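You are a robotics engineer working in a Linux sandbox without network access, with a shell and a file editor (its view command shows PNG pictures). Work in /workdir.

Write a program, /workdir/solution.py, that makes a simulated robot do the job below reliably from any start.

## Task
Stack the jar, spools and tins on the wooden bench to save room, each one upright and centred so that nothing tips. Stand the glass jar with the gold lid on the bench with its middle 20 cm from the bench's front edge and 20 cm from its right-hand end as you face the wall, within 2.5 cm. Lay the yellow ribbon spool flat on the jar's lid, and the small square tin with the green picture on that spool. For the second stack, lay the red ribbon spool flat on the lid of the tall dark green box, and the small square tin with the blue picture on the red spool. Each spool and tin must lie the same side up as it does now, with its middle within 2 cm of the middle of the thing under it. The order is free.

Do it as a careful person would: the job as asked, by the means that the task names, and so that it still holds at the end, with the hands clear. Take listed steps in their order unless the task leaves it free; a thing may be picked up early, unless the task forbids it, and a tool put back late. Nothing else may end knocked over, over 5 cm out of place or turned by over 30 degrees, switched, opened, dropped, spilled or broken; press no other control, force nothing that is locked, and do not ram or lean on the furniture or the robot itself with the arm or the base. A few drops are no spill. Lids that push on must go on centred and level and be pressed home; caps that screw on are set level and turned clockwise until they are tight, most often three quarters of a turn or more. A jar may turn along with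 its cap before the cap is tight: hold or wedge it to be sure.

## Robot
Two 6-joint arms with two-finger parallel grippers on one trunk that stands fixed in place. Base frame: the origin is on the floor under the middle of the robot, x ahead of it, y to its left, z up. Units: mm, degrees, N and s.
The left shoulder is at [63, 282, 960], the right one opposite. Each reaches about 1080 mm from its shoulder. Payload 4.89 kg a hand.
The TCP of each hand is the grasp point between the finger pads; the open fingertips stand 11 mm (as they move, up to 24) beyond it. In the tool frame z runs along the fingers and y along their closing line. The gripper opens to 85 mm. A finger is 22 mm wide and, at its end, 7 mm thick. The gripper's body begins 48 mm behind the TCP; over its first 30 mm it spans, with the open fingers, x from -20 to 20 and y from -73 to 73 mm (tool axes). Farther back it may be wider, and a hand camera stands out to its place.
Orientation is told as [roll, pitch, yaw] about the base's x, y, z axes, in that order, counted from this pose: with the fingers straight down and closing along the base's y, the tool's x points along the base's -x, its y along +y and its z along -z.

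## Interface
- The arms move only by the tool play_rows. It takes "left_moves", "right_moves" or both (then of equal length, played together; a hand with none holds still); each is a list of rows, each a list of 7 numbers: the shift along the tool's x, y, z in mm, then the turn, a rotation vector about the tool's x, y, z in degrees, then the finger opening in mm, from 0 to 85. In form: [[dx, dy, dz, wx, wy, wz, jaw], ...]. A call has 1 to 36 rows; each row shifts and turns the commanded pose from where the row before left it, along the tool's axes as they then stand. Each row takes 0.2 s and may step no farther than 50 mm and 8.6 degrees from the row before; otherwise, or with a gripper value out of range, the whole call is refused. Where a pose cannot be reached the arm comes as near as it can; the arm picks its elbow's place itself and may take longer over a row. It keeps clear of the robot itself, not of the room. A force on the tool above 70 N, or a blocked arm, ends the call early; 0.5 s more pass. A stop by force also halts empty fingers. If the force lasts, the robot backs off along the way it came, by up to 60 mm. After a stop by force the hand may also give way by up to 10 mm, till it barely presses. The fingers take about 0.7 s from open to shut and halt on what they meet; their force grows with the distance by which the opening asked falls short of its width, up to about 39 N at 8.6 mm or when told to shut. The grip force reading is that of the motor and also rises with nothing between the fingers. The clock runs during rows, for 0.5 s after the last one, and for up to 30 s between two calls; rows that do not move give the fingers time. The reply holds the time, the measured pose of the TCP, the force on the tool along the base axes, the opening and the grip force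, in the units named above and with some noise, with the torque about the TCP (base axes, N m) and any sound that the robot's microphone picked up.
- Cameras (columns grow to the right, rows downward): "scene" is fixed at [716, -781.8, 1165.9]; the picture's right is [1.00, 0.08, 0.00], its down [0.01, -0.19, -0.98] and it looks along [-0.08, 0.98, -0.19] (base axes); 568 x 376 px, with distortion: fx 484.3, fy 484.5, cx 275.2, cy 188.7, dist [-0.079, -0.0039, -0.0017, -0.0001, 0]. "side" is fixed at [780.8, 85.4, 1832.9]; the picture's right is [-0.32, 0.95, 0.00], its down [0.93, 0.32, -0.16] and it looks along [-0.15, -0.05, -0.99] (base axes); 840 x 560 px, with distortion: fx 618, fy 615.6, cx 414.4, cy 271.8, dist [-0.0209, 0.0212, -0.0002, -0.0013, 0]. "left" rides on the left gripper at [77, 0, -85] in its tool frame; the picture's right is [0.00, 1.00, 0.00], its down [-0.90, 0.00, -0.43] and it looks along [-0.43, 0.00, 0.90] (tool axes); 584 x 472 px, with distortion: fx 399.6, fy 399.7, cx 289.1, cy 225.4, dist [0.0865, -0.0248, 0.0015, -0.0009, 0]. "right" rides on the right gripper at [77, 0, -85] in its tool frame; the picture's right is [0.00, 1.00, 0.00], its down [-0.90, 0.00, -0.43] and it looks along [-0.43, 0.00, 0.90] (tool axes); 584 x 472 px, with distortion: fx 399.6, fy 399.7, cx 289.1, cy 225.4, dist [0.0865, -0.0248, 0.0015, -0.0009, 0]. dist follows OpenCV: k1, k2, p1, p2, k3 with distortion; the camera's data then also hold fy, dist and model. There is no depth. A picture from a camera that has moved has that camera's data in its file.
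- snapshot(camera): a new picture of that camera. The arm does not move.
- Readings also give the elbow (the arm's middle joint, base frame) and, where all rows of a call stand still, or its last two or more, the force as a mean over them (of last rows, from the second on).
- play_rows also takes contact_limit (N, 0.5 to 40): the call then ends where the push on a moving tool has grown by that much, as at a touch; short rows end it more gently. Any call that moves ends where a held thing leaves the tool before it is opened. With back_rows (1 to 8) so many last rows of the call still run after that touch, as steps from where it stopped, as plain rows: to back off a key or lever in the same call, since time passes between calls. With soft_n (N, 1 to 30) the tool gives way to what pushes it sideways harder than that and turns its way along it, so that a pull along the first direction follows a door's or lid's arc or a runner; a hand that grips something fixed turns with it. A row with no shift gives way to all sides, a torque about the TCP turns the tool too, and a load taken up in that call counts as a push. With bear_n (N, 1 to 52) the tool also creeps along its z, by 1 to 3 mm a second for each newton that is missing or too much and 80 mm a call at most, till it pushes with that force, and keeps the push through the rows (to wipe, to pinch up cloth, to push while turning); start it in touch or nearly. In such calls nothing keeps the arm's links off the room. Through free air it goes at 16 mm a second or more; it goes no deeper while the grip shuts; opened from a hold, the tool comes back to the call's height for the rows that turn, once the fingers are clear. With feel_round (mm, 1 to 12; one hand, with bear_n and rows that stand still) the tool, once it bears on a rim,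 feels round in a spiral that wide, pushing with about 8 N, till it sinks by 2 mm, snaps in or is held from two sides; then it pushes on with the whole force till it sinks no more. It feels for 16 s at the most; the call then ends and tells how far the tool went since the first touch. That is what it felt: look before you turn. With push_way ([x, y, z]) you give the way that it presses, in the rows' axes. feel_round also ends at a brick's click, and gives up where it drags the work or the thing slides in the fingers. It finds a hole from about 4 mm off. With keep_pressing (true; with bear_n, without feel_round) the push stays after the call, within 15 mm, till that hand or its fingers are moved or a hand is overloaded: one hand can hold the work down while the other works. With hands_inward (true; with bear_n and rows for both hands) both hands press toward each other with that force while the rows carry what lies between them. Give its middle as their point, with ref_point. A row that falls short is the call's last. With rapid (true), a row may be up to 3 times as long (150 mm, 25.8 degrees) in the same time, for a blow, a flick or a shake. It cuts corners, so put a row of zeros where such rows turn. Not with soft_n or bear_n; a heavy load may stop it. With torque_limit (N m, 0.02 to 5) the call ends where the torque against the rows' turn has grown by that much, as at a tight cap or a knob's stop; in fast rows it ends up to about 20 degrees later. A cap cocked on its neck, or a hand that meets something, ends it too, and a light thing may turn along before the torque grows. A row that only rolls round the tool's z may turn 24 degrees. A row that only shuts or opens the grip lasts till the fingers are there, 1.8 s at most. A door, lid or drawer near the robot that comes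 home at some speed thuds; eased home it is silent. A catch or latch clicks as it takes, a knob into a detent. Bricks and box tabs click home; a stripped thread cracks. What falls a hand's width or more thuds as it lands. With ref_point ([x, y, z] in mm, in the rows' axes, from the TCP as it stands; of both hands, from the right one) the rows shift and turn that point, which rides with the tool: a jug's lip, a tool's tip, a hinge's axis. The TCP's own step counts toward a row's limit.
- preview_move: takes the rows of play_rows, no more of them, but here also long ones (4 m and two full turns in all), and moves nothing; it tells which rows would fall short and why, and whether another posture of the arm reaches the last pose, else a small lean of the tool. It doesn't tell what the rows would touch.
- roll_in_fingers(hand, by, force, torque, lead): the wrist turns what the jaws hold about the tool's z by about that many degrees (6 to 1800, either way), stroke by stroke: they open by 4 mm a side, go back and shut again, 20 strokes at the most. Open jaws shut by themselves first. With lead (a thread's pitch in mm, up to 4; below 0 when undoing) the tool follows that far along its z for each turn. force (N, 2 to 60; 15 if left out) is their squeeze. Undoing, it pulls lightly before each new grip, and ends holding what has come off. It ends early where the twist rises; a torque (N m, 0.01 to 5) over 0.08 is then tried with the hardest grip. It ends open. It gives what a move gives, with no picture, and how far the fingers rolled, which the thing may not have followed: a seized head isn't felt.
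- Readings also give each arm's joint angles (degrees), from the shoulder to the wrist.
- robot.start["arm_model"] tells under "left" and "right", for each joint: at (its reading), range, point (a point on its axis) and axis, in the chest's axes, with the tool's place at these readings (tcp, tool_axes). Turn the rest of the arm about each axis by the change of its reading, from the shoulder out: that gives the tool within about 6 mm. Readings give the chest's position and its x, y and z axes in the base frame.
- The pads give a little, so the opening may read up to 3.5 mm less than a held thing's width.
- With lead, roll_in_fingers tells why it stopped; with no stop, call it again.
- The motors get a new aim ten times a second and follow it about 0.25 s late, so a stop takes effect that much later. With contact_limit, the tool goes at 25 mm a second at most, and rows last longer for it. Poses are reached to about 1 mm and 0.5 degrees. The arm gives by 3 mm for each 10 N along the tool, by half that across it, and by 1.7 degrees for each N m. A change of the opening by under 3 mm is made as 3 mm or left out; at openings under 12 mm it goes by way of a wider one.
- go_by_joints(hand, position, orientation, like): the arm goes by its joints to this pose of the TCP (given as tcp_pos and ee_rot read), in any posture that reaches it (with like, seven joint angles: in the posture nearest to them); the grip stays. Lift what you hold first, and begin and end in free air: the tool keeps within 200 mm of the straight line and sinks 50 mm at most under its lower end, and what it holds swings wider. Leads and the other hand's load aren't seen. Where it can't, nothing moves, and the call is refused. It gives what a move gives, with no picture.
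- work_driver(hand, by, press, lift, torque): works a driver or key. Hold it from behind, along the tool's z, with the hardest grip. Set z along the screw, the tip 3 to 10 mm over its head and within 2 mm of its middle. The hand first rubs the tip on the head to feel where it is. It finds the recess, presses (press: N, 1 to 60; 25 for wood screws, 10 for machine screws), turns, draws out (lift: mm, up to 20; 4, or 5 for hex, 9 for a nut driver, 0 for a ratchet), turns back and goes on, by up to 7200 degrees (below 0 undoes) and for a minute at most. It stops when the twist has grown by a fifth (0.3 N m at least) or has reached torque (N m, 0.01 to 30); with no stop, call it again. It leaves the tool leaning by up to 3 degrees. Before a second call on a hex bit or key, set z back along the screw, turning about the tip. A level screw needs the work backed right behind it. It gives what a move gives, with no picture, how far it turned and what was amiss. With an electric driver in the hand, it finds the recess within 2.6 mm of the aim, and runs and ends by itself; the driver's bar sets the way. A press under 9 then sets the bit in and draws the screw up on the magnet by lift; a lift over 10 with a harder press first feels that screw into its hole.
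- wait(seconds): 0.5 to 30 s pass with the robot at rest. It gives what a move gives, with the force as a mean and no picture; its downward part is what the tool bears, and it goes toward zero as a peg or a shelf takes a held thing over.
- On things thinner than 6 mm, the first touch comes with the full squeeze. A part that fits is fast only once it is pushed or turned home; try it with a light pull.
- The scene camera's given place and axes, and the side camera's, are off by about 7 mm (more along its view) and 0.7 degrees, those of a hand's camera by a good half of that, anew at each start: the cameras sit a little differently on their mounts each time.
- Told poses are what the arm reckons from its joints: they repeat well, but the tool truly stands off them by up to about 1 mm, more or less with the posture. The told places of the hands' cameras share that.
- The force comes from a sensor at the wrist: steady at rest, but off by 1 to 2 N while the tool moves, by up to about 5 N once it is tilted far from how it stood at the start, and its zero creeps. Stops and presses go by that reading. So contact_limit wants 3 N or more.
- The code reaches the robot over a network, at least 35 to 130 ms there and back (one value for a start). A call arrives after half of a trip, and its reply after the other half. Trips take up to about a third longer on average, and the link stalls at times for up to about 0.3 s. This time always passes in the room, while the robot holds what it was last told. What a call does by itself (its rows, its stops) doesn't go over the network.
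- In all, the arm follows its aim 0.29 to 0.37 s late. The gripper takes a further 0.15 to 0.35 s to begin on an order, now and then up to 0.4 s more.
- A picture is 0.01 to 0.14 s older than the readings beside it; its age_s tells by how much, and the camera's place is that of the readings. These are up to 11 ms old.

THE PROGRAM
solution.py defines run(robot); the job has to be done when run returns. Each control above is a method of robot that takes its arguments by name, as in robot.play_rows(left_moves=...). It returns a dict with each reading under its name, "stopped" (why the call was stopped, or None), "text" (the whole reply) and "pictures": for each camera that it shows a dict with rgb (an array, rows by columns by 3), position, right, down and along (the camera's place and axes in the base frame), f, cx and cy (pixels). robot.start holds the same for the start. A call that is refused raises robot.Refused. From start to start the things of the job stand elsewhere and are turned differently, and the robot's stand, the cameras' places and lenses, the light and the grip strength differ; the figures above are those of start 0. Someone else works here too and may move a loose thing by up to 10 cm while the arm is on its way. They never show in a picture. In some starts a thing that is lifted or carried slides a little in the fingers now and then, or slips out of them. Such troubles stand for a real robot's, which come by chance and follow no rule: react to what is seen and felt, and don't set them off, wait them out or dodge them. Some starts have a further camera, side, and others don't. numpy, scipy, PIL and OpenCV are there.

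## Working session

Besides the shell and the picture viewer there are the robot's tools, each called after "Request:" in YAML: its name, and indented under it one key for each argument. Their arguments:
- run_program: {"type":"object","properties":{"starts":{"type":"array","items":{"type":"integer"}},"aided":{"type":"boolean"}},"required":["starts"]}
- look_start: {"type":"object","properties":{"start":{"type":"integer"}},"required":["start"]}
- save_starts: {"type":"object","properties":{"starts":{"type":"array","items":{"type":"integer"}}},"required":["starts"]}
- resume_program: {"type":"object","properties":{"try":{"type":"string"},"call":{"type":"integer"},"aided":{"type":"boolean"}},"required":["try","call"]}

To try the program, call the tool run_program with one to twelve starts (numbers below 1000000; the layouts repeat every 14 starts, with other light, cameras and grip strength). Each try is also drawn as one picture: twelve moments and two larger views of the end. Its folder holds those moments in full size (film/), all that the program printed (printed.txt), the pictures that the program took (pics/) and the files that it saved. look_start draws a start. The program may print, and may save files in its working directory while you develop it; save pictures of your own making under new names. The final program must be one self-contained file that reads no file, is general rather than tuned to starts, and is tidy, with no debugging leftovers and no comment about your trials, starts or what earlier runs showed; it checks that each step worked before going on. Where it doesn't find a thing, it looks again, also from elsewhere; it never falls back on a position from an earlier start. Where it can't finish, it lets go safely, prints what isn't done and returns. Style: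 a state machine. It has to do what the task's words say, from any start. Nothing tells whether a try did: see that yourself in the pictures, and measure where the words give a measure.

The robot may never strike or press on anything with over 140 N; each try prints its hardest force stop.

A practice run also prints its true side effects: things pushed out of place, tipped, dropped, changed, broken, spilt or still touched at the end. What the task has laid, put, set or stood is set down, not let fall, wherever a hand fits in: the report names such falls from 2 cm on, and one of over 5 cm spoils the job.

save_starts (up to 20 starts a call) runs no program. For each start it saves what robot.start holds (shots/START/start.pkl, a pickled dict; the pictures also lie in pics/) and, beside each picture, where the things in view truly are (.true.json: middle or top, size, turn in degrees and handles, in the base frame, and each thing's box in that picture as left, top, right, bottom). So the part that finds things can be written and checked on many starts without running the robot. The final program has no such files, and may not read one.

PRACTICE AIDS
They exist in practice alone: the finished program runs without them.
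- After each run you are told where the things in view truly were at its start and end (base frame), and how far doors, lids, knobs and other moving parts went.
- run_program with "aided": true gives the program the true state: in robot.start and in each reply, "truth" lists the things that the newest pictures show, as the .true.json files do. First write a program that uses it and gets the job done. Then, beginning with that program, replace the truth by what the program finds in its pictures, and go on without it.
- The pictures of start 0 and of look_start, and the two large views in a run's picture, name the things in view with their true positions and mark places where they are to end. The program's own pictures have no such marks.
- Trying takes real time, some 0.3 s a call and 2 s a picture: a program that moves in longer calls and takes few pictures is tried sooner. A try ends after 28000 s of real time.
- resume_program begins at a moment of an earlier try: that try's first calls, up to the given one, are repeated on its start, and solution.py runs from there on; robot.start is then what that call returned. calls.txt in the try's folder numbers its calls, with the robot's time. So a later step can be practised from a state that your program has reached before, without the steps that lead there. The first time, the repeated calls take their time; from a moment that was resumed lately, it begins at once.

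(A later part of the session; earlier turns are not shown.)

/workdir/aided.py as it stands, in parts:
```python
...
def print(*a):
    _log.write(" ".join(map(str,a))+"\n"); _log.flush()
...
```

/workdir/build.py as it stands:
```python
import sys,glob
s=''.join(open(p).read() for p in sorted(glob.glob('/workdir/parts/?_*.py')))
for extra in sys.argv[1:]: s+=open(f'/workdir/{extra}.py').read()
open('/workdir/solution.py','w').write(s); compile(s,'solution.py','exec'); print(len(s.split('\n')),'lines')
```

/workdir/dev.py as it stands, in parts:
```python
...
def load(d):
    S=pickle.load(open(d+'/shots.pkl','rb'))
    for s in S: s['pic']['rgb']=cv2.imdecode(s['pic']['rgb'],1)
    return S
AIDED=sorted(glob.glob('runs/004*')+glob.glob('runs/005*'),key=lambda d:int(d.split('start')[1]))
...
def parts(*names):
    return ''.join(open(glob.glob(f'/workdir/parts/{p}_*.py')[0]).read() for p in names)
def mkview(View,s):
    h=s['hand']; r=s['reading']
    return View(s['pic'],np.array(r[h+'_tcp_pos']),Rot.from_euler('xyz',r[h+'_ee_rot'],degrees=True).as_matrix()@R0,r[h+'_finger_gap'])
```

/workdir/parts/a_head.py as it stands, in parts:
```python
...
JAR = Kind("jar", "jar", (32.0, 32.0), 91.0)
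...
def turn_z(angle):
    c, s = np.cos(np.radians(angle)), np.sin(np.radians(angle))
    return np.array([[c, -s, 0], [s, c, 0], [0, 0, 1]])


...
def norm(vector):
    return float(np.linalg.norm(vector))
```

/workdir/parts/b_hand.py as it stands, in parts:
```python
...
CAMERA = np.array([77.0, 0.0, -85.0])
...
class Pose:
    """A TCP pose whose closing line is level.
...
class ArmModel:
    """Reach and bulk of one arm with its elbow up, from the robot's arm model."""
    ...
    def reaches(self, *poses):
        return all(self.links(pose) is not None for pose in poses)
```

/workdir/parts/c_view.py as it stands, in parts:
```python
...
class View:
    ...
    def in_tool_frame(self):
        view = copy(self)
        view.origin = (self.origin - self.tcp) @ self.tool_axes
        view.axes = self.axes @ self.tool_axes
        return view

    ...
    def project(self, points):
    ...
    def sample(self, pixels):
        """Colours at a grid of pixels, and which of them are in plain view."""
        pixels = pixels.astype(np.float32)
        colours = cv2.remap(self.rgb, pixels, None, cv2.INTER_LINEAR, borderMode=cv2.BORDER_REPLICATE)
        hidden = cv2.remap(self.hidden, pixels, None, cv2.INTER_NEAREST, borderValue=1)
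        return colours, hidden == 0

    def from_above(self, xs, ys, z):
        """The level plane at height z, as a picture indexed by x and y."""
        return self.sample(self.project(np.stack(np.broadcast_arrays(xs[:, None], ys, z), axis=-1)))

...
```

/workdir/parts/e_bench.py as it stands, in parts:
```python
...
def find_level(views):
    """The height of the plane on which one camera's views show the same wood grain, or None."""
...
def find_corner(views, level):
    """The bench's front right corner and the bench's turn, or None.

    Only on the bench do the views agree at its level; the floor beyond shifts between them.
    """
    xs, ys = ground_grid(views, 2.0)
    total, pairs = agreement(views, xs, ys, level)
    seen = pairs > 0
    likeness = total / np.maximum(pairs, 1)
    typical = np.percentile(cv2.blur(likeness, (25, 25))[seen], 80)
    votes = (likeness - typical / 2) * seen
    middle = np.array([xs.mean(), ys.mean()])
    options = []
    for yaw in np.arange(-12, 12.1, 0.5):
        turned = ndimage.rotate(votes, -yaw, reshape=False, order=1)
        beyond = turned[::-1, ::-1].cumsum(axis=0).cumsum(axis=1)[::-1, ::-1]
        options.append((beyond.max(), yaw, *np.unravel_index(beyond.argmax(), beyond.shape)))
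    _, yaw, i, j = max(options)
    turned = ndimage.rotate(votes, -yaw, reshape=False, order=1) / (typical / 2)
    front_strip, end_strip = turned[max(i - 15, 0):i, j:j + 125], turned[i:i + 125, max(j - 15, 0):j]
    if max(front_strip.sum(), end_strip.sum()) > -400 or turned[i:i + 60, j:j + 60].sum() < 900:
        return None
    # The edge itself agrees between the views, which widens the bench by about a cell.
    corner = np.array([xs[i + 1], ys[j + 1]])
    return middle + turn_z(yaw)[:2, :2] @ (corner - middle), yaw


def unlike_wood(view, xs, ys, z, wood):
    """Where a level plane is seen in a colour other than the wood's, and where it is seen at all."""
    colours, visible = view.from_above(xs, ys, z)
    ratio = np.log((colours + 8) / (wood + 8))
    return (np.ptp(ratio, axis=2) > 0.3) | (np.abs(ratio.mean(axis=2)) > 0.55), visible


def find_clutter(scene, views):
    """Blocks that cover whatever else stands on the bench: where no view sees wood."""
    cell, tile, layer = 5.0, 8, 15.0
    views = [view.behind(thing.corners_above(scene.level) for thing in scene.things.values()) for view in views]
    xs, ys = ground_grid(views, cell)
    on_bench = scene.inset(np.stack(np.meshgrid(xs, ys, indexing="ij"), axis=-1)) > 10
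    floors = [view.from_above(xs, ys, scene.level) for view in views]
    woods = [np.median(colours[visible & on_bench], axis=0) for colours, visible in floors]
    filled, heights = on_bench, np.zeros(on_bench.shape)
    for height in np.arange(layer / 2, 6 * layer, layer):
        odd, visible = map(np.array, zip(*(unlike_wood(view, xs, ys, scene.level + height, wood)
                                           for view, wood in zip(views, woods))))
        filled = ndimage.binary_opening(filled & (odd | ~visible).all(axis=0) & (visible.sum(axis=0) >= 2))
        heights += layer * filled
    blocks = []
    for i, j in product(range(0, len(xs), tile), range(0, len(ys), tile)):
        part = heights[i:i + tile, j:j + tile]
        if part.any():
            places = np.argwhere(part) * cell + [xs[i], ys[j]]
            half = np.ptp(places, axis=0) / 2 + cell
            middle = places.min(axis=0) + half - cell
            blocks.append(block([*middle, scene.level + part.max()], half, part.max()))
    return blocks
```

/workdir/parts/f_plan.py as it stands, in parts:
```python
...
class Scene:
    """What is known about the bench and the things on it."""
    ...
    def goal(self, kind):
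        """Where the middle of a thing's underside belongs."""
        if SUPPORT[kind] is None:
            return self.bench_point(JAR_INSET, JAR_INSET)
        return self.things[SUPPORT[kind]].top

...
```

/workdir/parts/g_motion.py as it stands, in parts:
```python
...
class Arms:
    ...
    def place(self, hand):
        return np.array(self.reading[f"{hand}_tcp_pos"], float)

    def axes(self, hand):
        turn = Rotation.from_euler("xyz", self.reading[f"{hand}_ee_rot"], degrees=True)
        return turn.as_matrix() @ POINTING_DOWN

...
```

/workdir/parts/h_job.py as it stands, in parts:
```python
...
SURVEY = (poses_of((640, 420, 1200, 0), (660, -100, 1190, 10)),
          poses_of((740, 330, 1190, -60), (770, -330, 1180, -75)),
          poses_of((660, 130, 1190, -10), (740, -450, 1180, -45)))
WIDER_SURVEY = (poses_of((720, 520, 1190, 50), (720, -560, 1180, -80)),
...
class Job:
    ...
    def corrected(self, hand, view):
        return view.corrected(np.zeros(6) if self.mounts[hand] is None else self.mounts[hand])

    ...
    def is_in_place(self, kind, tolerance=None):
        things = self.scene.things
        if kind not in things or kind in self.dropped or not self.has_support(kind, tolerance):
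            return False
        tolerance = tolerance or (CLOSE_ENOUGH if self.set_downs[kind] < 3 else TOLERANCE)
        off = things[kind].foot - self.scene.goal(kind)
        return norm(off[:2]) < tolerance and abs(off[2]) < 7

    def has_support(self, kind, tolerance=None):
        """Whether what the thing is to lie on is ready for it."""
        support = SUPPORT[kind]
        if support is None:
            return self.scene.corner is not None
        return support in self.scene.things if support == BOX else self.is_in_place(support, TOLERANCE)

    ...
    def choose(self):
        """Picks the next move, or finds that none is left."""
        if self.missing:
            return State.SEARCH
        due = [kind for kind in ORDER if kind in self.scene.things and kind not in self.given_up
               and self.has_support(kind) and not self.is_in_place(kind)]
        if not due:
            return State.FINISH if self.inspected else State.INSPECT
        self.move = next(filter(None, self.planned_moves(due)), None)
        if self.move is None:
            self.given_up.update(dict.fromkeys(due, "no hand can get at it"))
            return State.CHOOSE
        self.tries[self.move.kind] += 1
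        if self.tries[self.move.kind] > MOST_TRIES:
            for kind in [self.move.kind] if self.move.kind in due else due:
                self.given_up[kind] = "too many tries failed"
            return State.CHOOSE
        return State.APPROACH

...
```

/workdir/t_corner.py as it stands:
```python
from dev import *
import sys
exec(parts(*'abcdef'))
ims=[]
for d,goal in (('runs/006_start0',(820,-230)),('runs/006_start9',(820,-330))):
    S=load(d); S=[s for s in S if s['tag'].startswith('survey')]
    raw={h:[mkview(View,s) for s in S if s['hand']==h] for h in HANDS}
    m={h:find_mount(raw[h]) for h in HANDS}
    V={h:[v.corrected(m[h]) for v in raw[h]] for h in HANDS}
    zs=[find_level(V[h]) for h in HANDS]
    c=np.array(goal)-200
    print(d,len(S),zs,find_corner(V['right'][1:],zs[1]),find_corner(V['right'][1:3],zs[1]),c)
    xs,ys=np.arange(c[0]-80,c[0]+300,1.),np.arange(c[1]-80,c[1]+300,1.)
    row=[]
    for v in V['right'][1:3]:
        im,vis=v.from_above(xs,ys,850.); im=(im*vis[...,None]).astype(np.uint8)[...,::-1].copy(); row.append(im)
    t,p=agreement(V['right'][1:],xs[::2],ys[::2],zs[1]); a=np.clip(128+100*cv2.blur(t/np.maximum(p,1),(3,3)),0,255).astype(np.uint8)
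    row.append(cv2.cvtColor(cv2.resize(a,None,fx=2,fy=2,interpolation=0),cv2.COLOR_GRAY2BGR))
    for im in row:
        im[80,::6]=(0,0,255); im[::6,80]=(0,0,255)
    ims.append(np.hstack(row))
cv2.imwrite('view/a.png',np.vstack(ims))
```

```bash
cd /workdir && python3 - <<'EOF'
import re
p='parts/e_bench.py'; s=open(p).read()
old=s[s.index("    # The edge itself agrees"):s.index("def unlike_wood")]
new='''    return fit_corner(views, level, middle + turn_z(yaw)[:2, :2] @ ([xs[i], ys[j]] - middle), yaw)


def fit_corner(views, level, corner, yaw):
    """The corner and turn, near a rough guess, at which all views show the bench's two edges."""
    offsets, stretches = np.arange(-22.0, 22.1), np.arange(20.0, 300.0, 2.5).reshape(7, -1)
    across, along = np.meshgrid(offsets, stretches.ravel(), indexing="ij")

    def strongest_line(points):
        strengths = []
        for view in views:
            colours, visible = view.sample(view.project(points))
            slope = ndimage.gaussian_filter1d(np.log(colours + 10), 1.0, axis=0, order=1)
            steps = np.linalg.norm(slope.reshape(len(offsets), *stretches.shape, 3).mean(axis=2), axis=2)
            seen = visible.reshape(len(offsets), *stretches.shape).all(axis=(0, 2))
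            strengths.append(np.where(seen, steps / (steps + 0.05), np.nan))
        enough = np.isfinite(strengths).sum(axis=0) >= 2
        strength = (np.nan_to_num(strengths, nan=1.0).min(axis=0) * enough).sum(axis=1)
        strength *= np.exp(-0.5 * (offsets / 25) ** 2)
        return strength.max(), offsets[strength.argmax()]

    options = []
    for trial in yaw + np.arange(-4, 4.1, 0.25):
        turn = turn_z(trial)
        lines = [strongest_line(np.stack([x, y, 0 * x], axis=-1) @ turn.T + [*corner, level])
                 for x, y in ((across, along), (along, across))]
        strength, shift = zip(*lines)
        options.append((sum(strength), corner + turn[:2, :2] @ shift, trial))
    return max(options, key=lambda option: option[0])[1:]


'''
s=s.replace(old,new)
s=s.replace('''    floors = [view.from_above(xs, ys, scene.level) for view in views]
    woods = [np.median(colours[visible & on_bench], axis=0) for colours, visible in floors]
''','''    views = [view for view in views if (view.from_above(xs, ys, scene.level)[1] & on_bench).sum() > 1000]
    floors = [view.from_above(xs, ys, scene.level) for view in views]
    woods = [np.median(colours[visible & on_bench], axis=0) for colours, visible in floors]
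''')
open(p,'w').write(s)
EOF
cat > t_corner2.py <<'EOF'
from dev import *
import time
exec(parts(*'abcdef'))
cal=pickle.load(open('padcal.pkl','rb'))
for d in AIDED:
    S=load(d); V=[mkview(View,s).corrected(cal[d,s['hand']]) for s in S[:6]]
    z=find_level(V[1::2]); t=time.time()
    r=find_corner(V[1::2],z); true=np.array(S[5]['truth']['dark green box']['centre'][:2])-[250,600]
    print(d,round(z,1),r and ((Scene(z,*r).goal(JAR)[:2]-true-200).round(1),r[1]),round(time.time()-t,1))
EOF
python3 t_corner2.py; python3 t_corner.py
```

```text
runs/004_start0 852.0 (array([-5.2,  0.7]), np.float64(-1.5)) 0.4
runs/004_start1 851.3 (array([-2.7,  1.9]), np.float64(0.0)) 0.4
runs/005_start2 848.4 (array([-6.,  4.]), np.float64(0.0)) 0.4
runs/005_start3 850.5 (array([-1. ,  5.8]), np.float64(0.5)) 0.4
runs/005_start4 848.1 (array([-6.2,  4.1]), np.float64(0.75)) 0.4
runs/005_start5 851.0 (array([-5.5,  2.9]), np.float64(-0.25)) 0.4
runs/005_start6 849.9 (array([-4.3,  5.7]), np.float64(0.5)) 0.4
runs/005_start7 851.9 (array([-6.6,  2.8]), np.float64(-0.25)) 0.4
runs/005_start8 851.6 (array([-4.7,  4.9]), np.float64(0.0)) 0.4
runs/005_start9 850.5 (array([-4.2,  3.3]), np.float64(0.5)) 0.4
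runs/005_start10 849.9 (array([-4.7,  2.5]), np.float64(-0.25)) 0.4
runs/005_start11 849.8 (array([-4.8,  4.3]), np.float64(0.75)) 0.4
runs/005_start12 852.9 (array([-2.2,  1.5]), np.float64(-0.5)) 0.4
runs/005_start13 850.5 (array([-10. ,   2.5]), np.float64(0.5)) 0.4
runs/006_start0 12 [849.7863275486968, 851.8388339822486] (array([ 615.55187137, -429.64431072]), np.float64(-0.25)) None [ 620 -430]
runs/006_start9 12 [847.8363951462625, 850.0369174521868] (array([ 617.26043799, -526.18135412]), np.float64(0.0)) None [ 620 -530]
```

View /workdir/start0/pics/000_side.png

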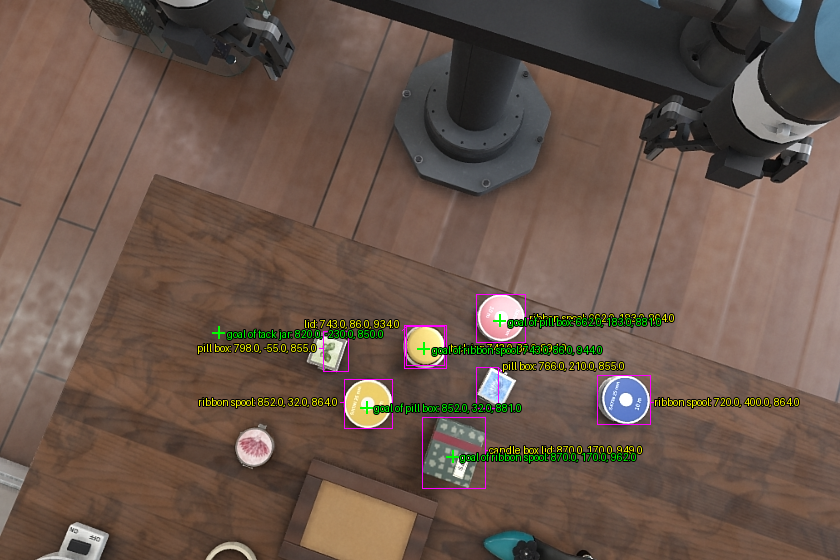

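```bash
cd /workdir && python3 - <<'EOF'
from dev import *
S=load(AIDED[0])
for s in S[:1]:
    print(s['truth'].keys())
    for k,v in s['truth'].items():
        if k not in H: print(k,v)
EOF
grep -rl bench runs/00[23]*/printed.txt runs/00[23]*/*.txt | head
```

```text
dict_keys(['jar', 'yellow spool', 'green tin', 'red spool', 'dark green box', 'blue tin', 'blue spool'])
runs/002_start0/printed.txt
runs/002_start0/printed.txt
```

```bash
cd /workdir && cat > t_poses.py <<'EOF'
from dev import *
exec(parts(*'abcdef'))
S=load('runs/006_start0'); s=[x for x in S if x['hand']=='right'][0]; v0=mkview(View,s).in_tool_frame()
start=pickle.load(open('shots/0/start.pkl','rb')); arm=ArmModel('right',start)
def view(p):
    v=copy(v0); v.origin=p.place(v0.origin); v.axes=v0.axes@p.axes.T; v.tcp=p.at; v.tool_axes=p.axes
    return v.corrected(np.zeros(6))
corners=[(x,y) for x in(600,690) for y in(-400,-480,-560)]
def cover(v):
    out=[]
    for c in corners:
        r=[]
        for ax in(0,1):
            a,b=np.meshgrid(np.arange(-30,31,10.),np.arange(20,300,10.),indexing='ij')
            P=np.stack([a,b] if ax==0 else [b,a],-1)+c; P=np.dstack([P,np.full(a.shape,850.)])
            r.append(v.sample(v.project(P))[1].reshape(7,7,4).all(axis=(0,2)))
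        out.append(r)
    return np.array(out)
C=[]
for x in range(660,821,40):
  for y in range(-500,-230,40):
    for yaw in range(-140,-40,15):
        p=Pose(np.array([x,y,1200.]),yaw,0)
        if arm.reaches(p): C.append((p,cover(view(p))))
print(len(C))
R=[]
for i,(p,a) in enumerate(C):
    for q,b in C[:i]:
        d=np.abs(p.place(CAMERA)-q.place(CAMERA))
        if d[0]>45 and d[1]>45 and min(p.place(CAMERA)[0],q.place(CAMERA)[0])>680:
            n=(a&b).sum(axis=2); R.append((n.min()+n.mean(),p,q,n))
R.sort(key=lambda r:-r[0])
for r in R[:8]: print(round(r[0],2),r[1],r[2],r[3].tolist())
EOF
python3 t_poses.py
```

```text
196
11.5 Pose(at=array([ 780., -340., 1200.]), yaw=-125, tilt=0) Pose(at=array([ 740., -260., 1200.]), yaw=-80, tilt=0) [[5, 7], [7, 7], [6, 7], [5, 7], [7, 6], [7, 7]]
11.5 Pose(at=array([ 780., -300., 1200.]), yaw=-125, tilt=0) Pose(at=array([ 740., -260., 1200.]), yaw=-80, tilt=0) [[5, 7], [7, 7], [6, 7], [5, 7], [7, 6], [7, 7]]
11.42 Pose(at=array([ 740., -300., 1200.]), yaw=-125, tilt=0) Pose(at=array([ 700., -260., 1200.]), yaw=-80, tilt=0) [[5, 7], [7, 7], [7, 7], [5, 7], [7, 5], [7, 6]]
11.42 Pose(at=array([ 740., -260., 1200.]), yaw=-80, tilt=0) Pose(at=array([ 740., -300., 1200.]), yaw=-125, tilt=0) [[5, 7], [7, 7], [6, 7], [5, 7], [7, 6], [7, 6]]
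11.42 Pose(at=array([ 780., -340., 1200.]), yaw=-140, tilt=0) Pose(at=array([ 740., -300., 1200.]), yaw=-125, tilt=0) [[6, 7], [7, 7], [7, 7], [5, 5], [7, 6], [7, 6]]
11.42 Pose(at=array([ 780., -340., 1200.]), yaw=-125, tilt=0) Pose(at=array([ 700., -260., 1200.]), yaw=-80, tilt=0) [[5, 7], [7, 7], [7, 7], [5, 7], [7, 5], [7, 6]]
11.42 Pose(at=array([ 780., -340., 1200.]), yaw=-125, tilt=0) Pose(at=array([ 740., -260., 1200.]), yaw=-95, tilt=0) [[6, 7], [7, 7], [7, 7], [5, 7], [7, 5], [7, 5]]
11.42 Pose(at=array([ 780., -300., 1200.]), yaw=-125, tilt=0) Pose(at=array([ 700., -260., 1200.]), yaw=-80, tilt=0) [[5, 7], [7, 7], [7, 7], [5, 7], [7, 5], [7, 6]]
```

```bash
cd /workdir && python3 - <<'EOF'
p='parts/h_job.py'; s=open(p).read()
s=s.replace("(770, -330, 1180, -75))","(740, -260, 1200, -80))").replace("(740, -450, 1180, -45)))","(780, -340, 1200, -125)))")
s=s.replace("self.has_support(kind, tolerance)","self.has_support(kind)").replace("def has_support(self, kind, tolerance=None):","def has_support(self, kind):")
open(p,'w').write(s)
EOF
python3 build.py devlog
```

```text
1698 lines
```

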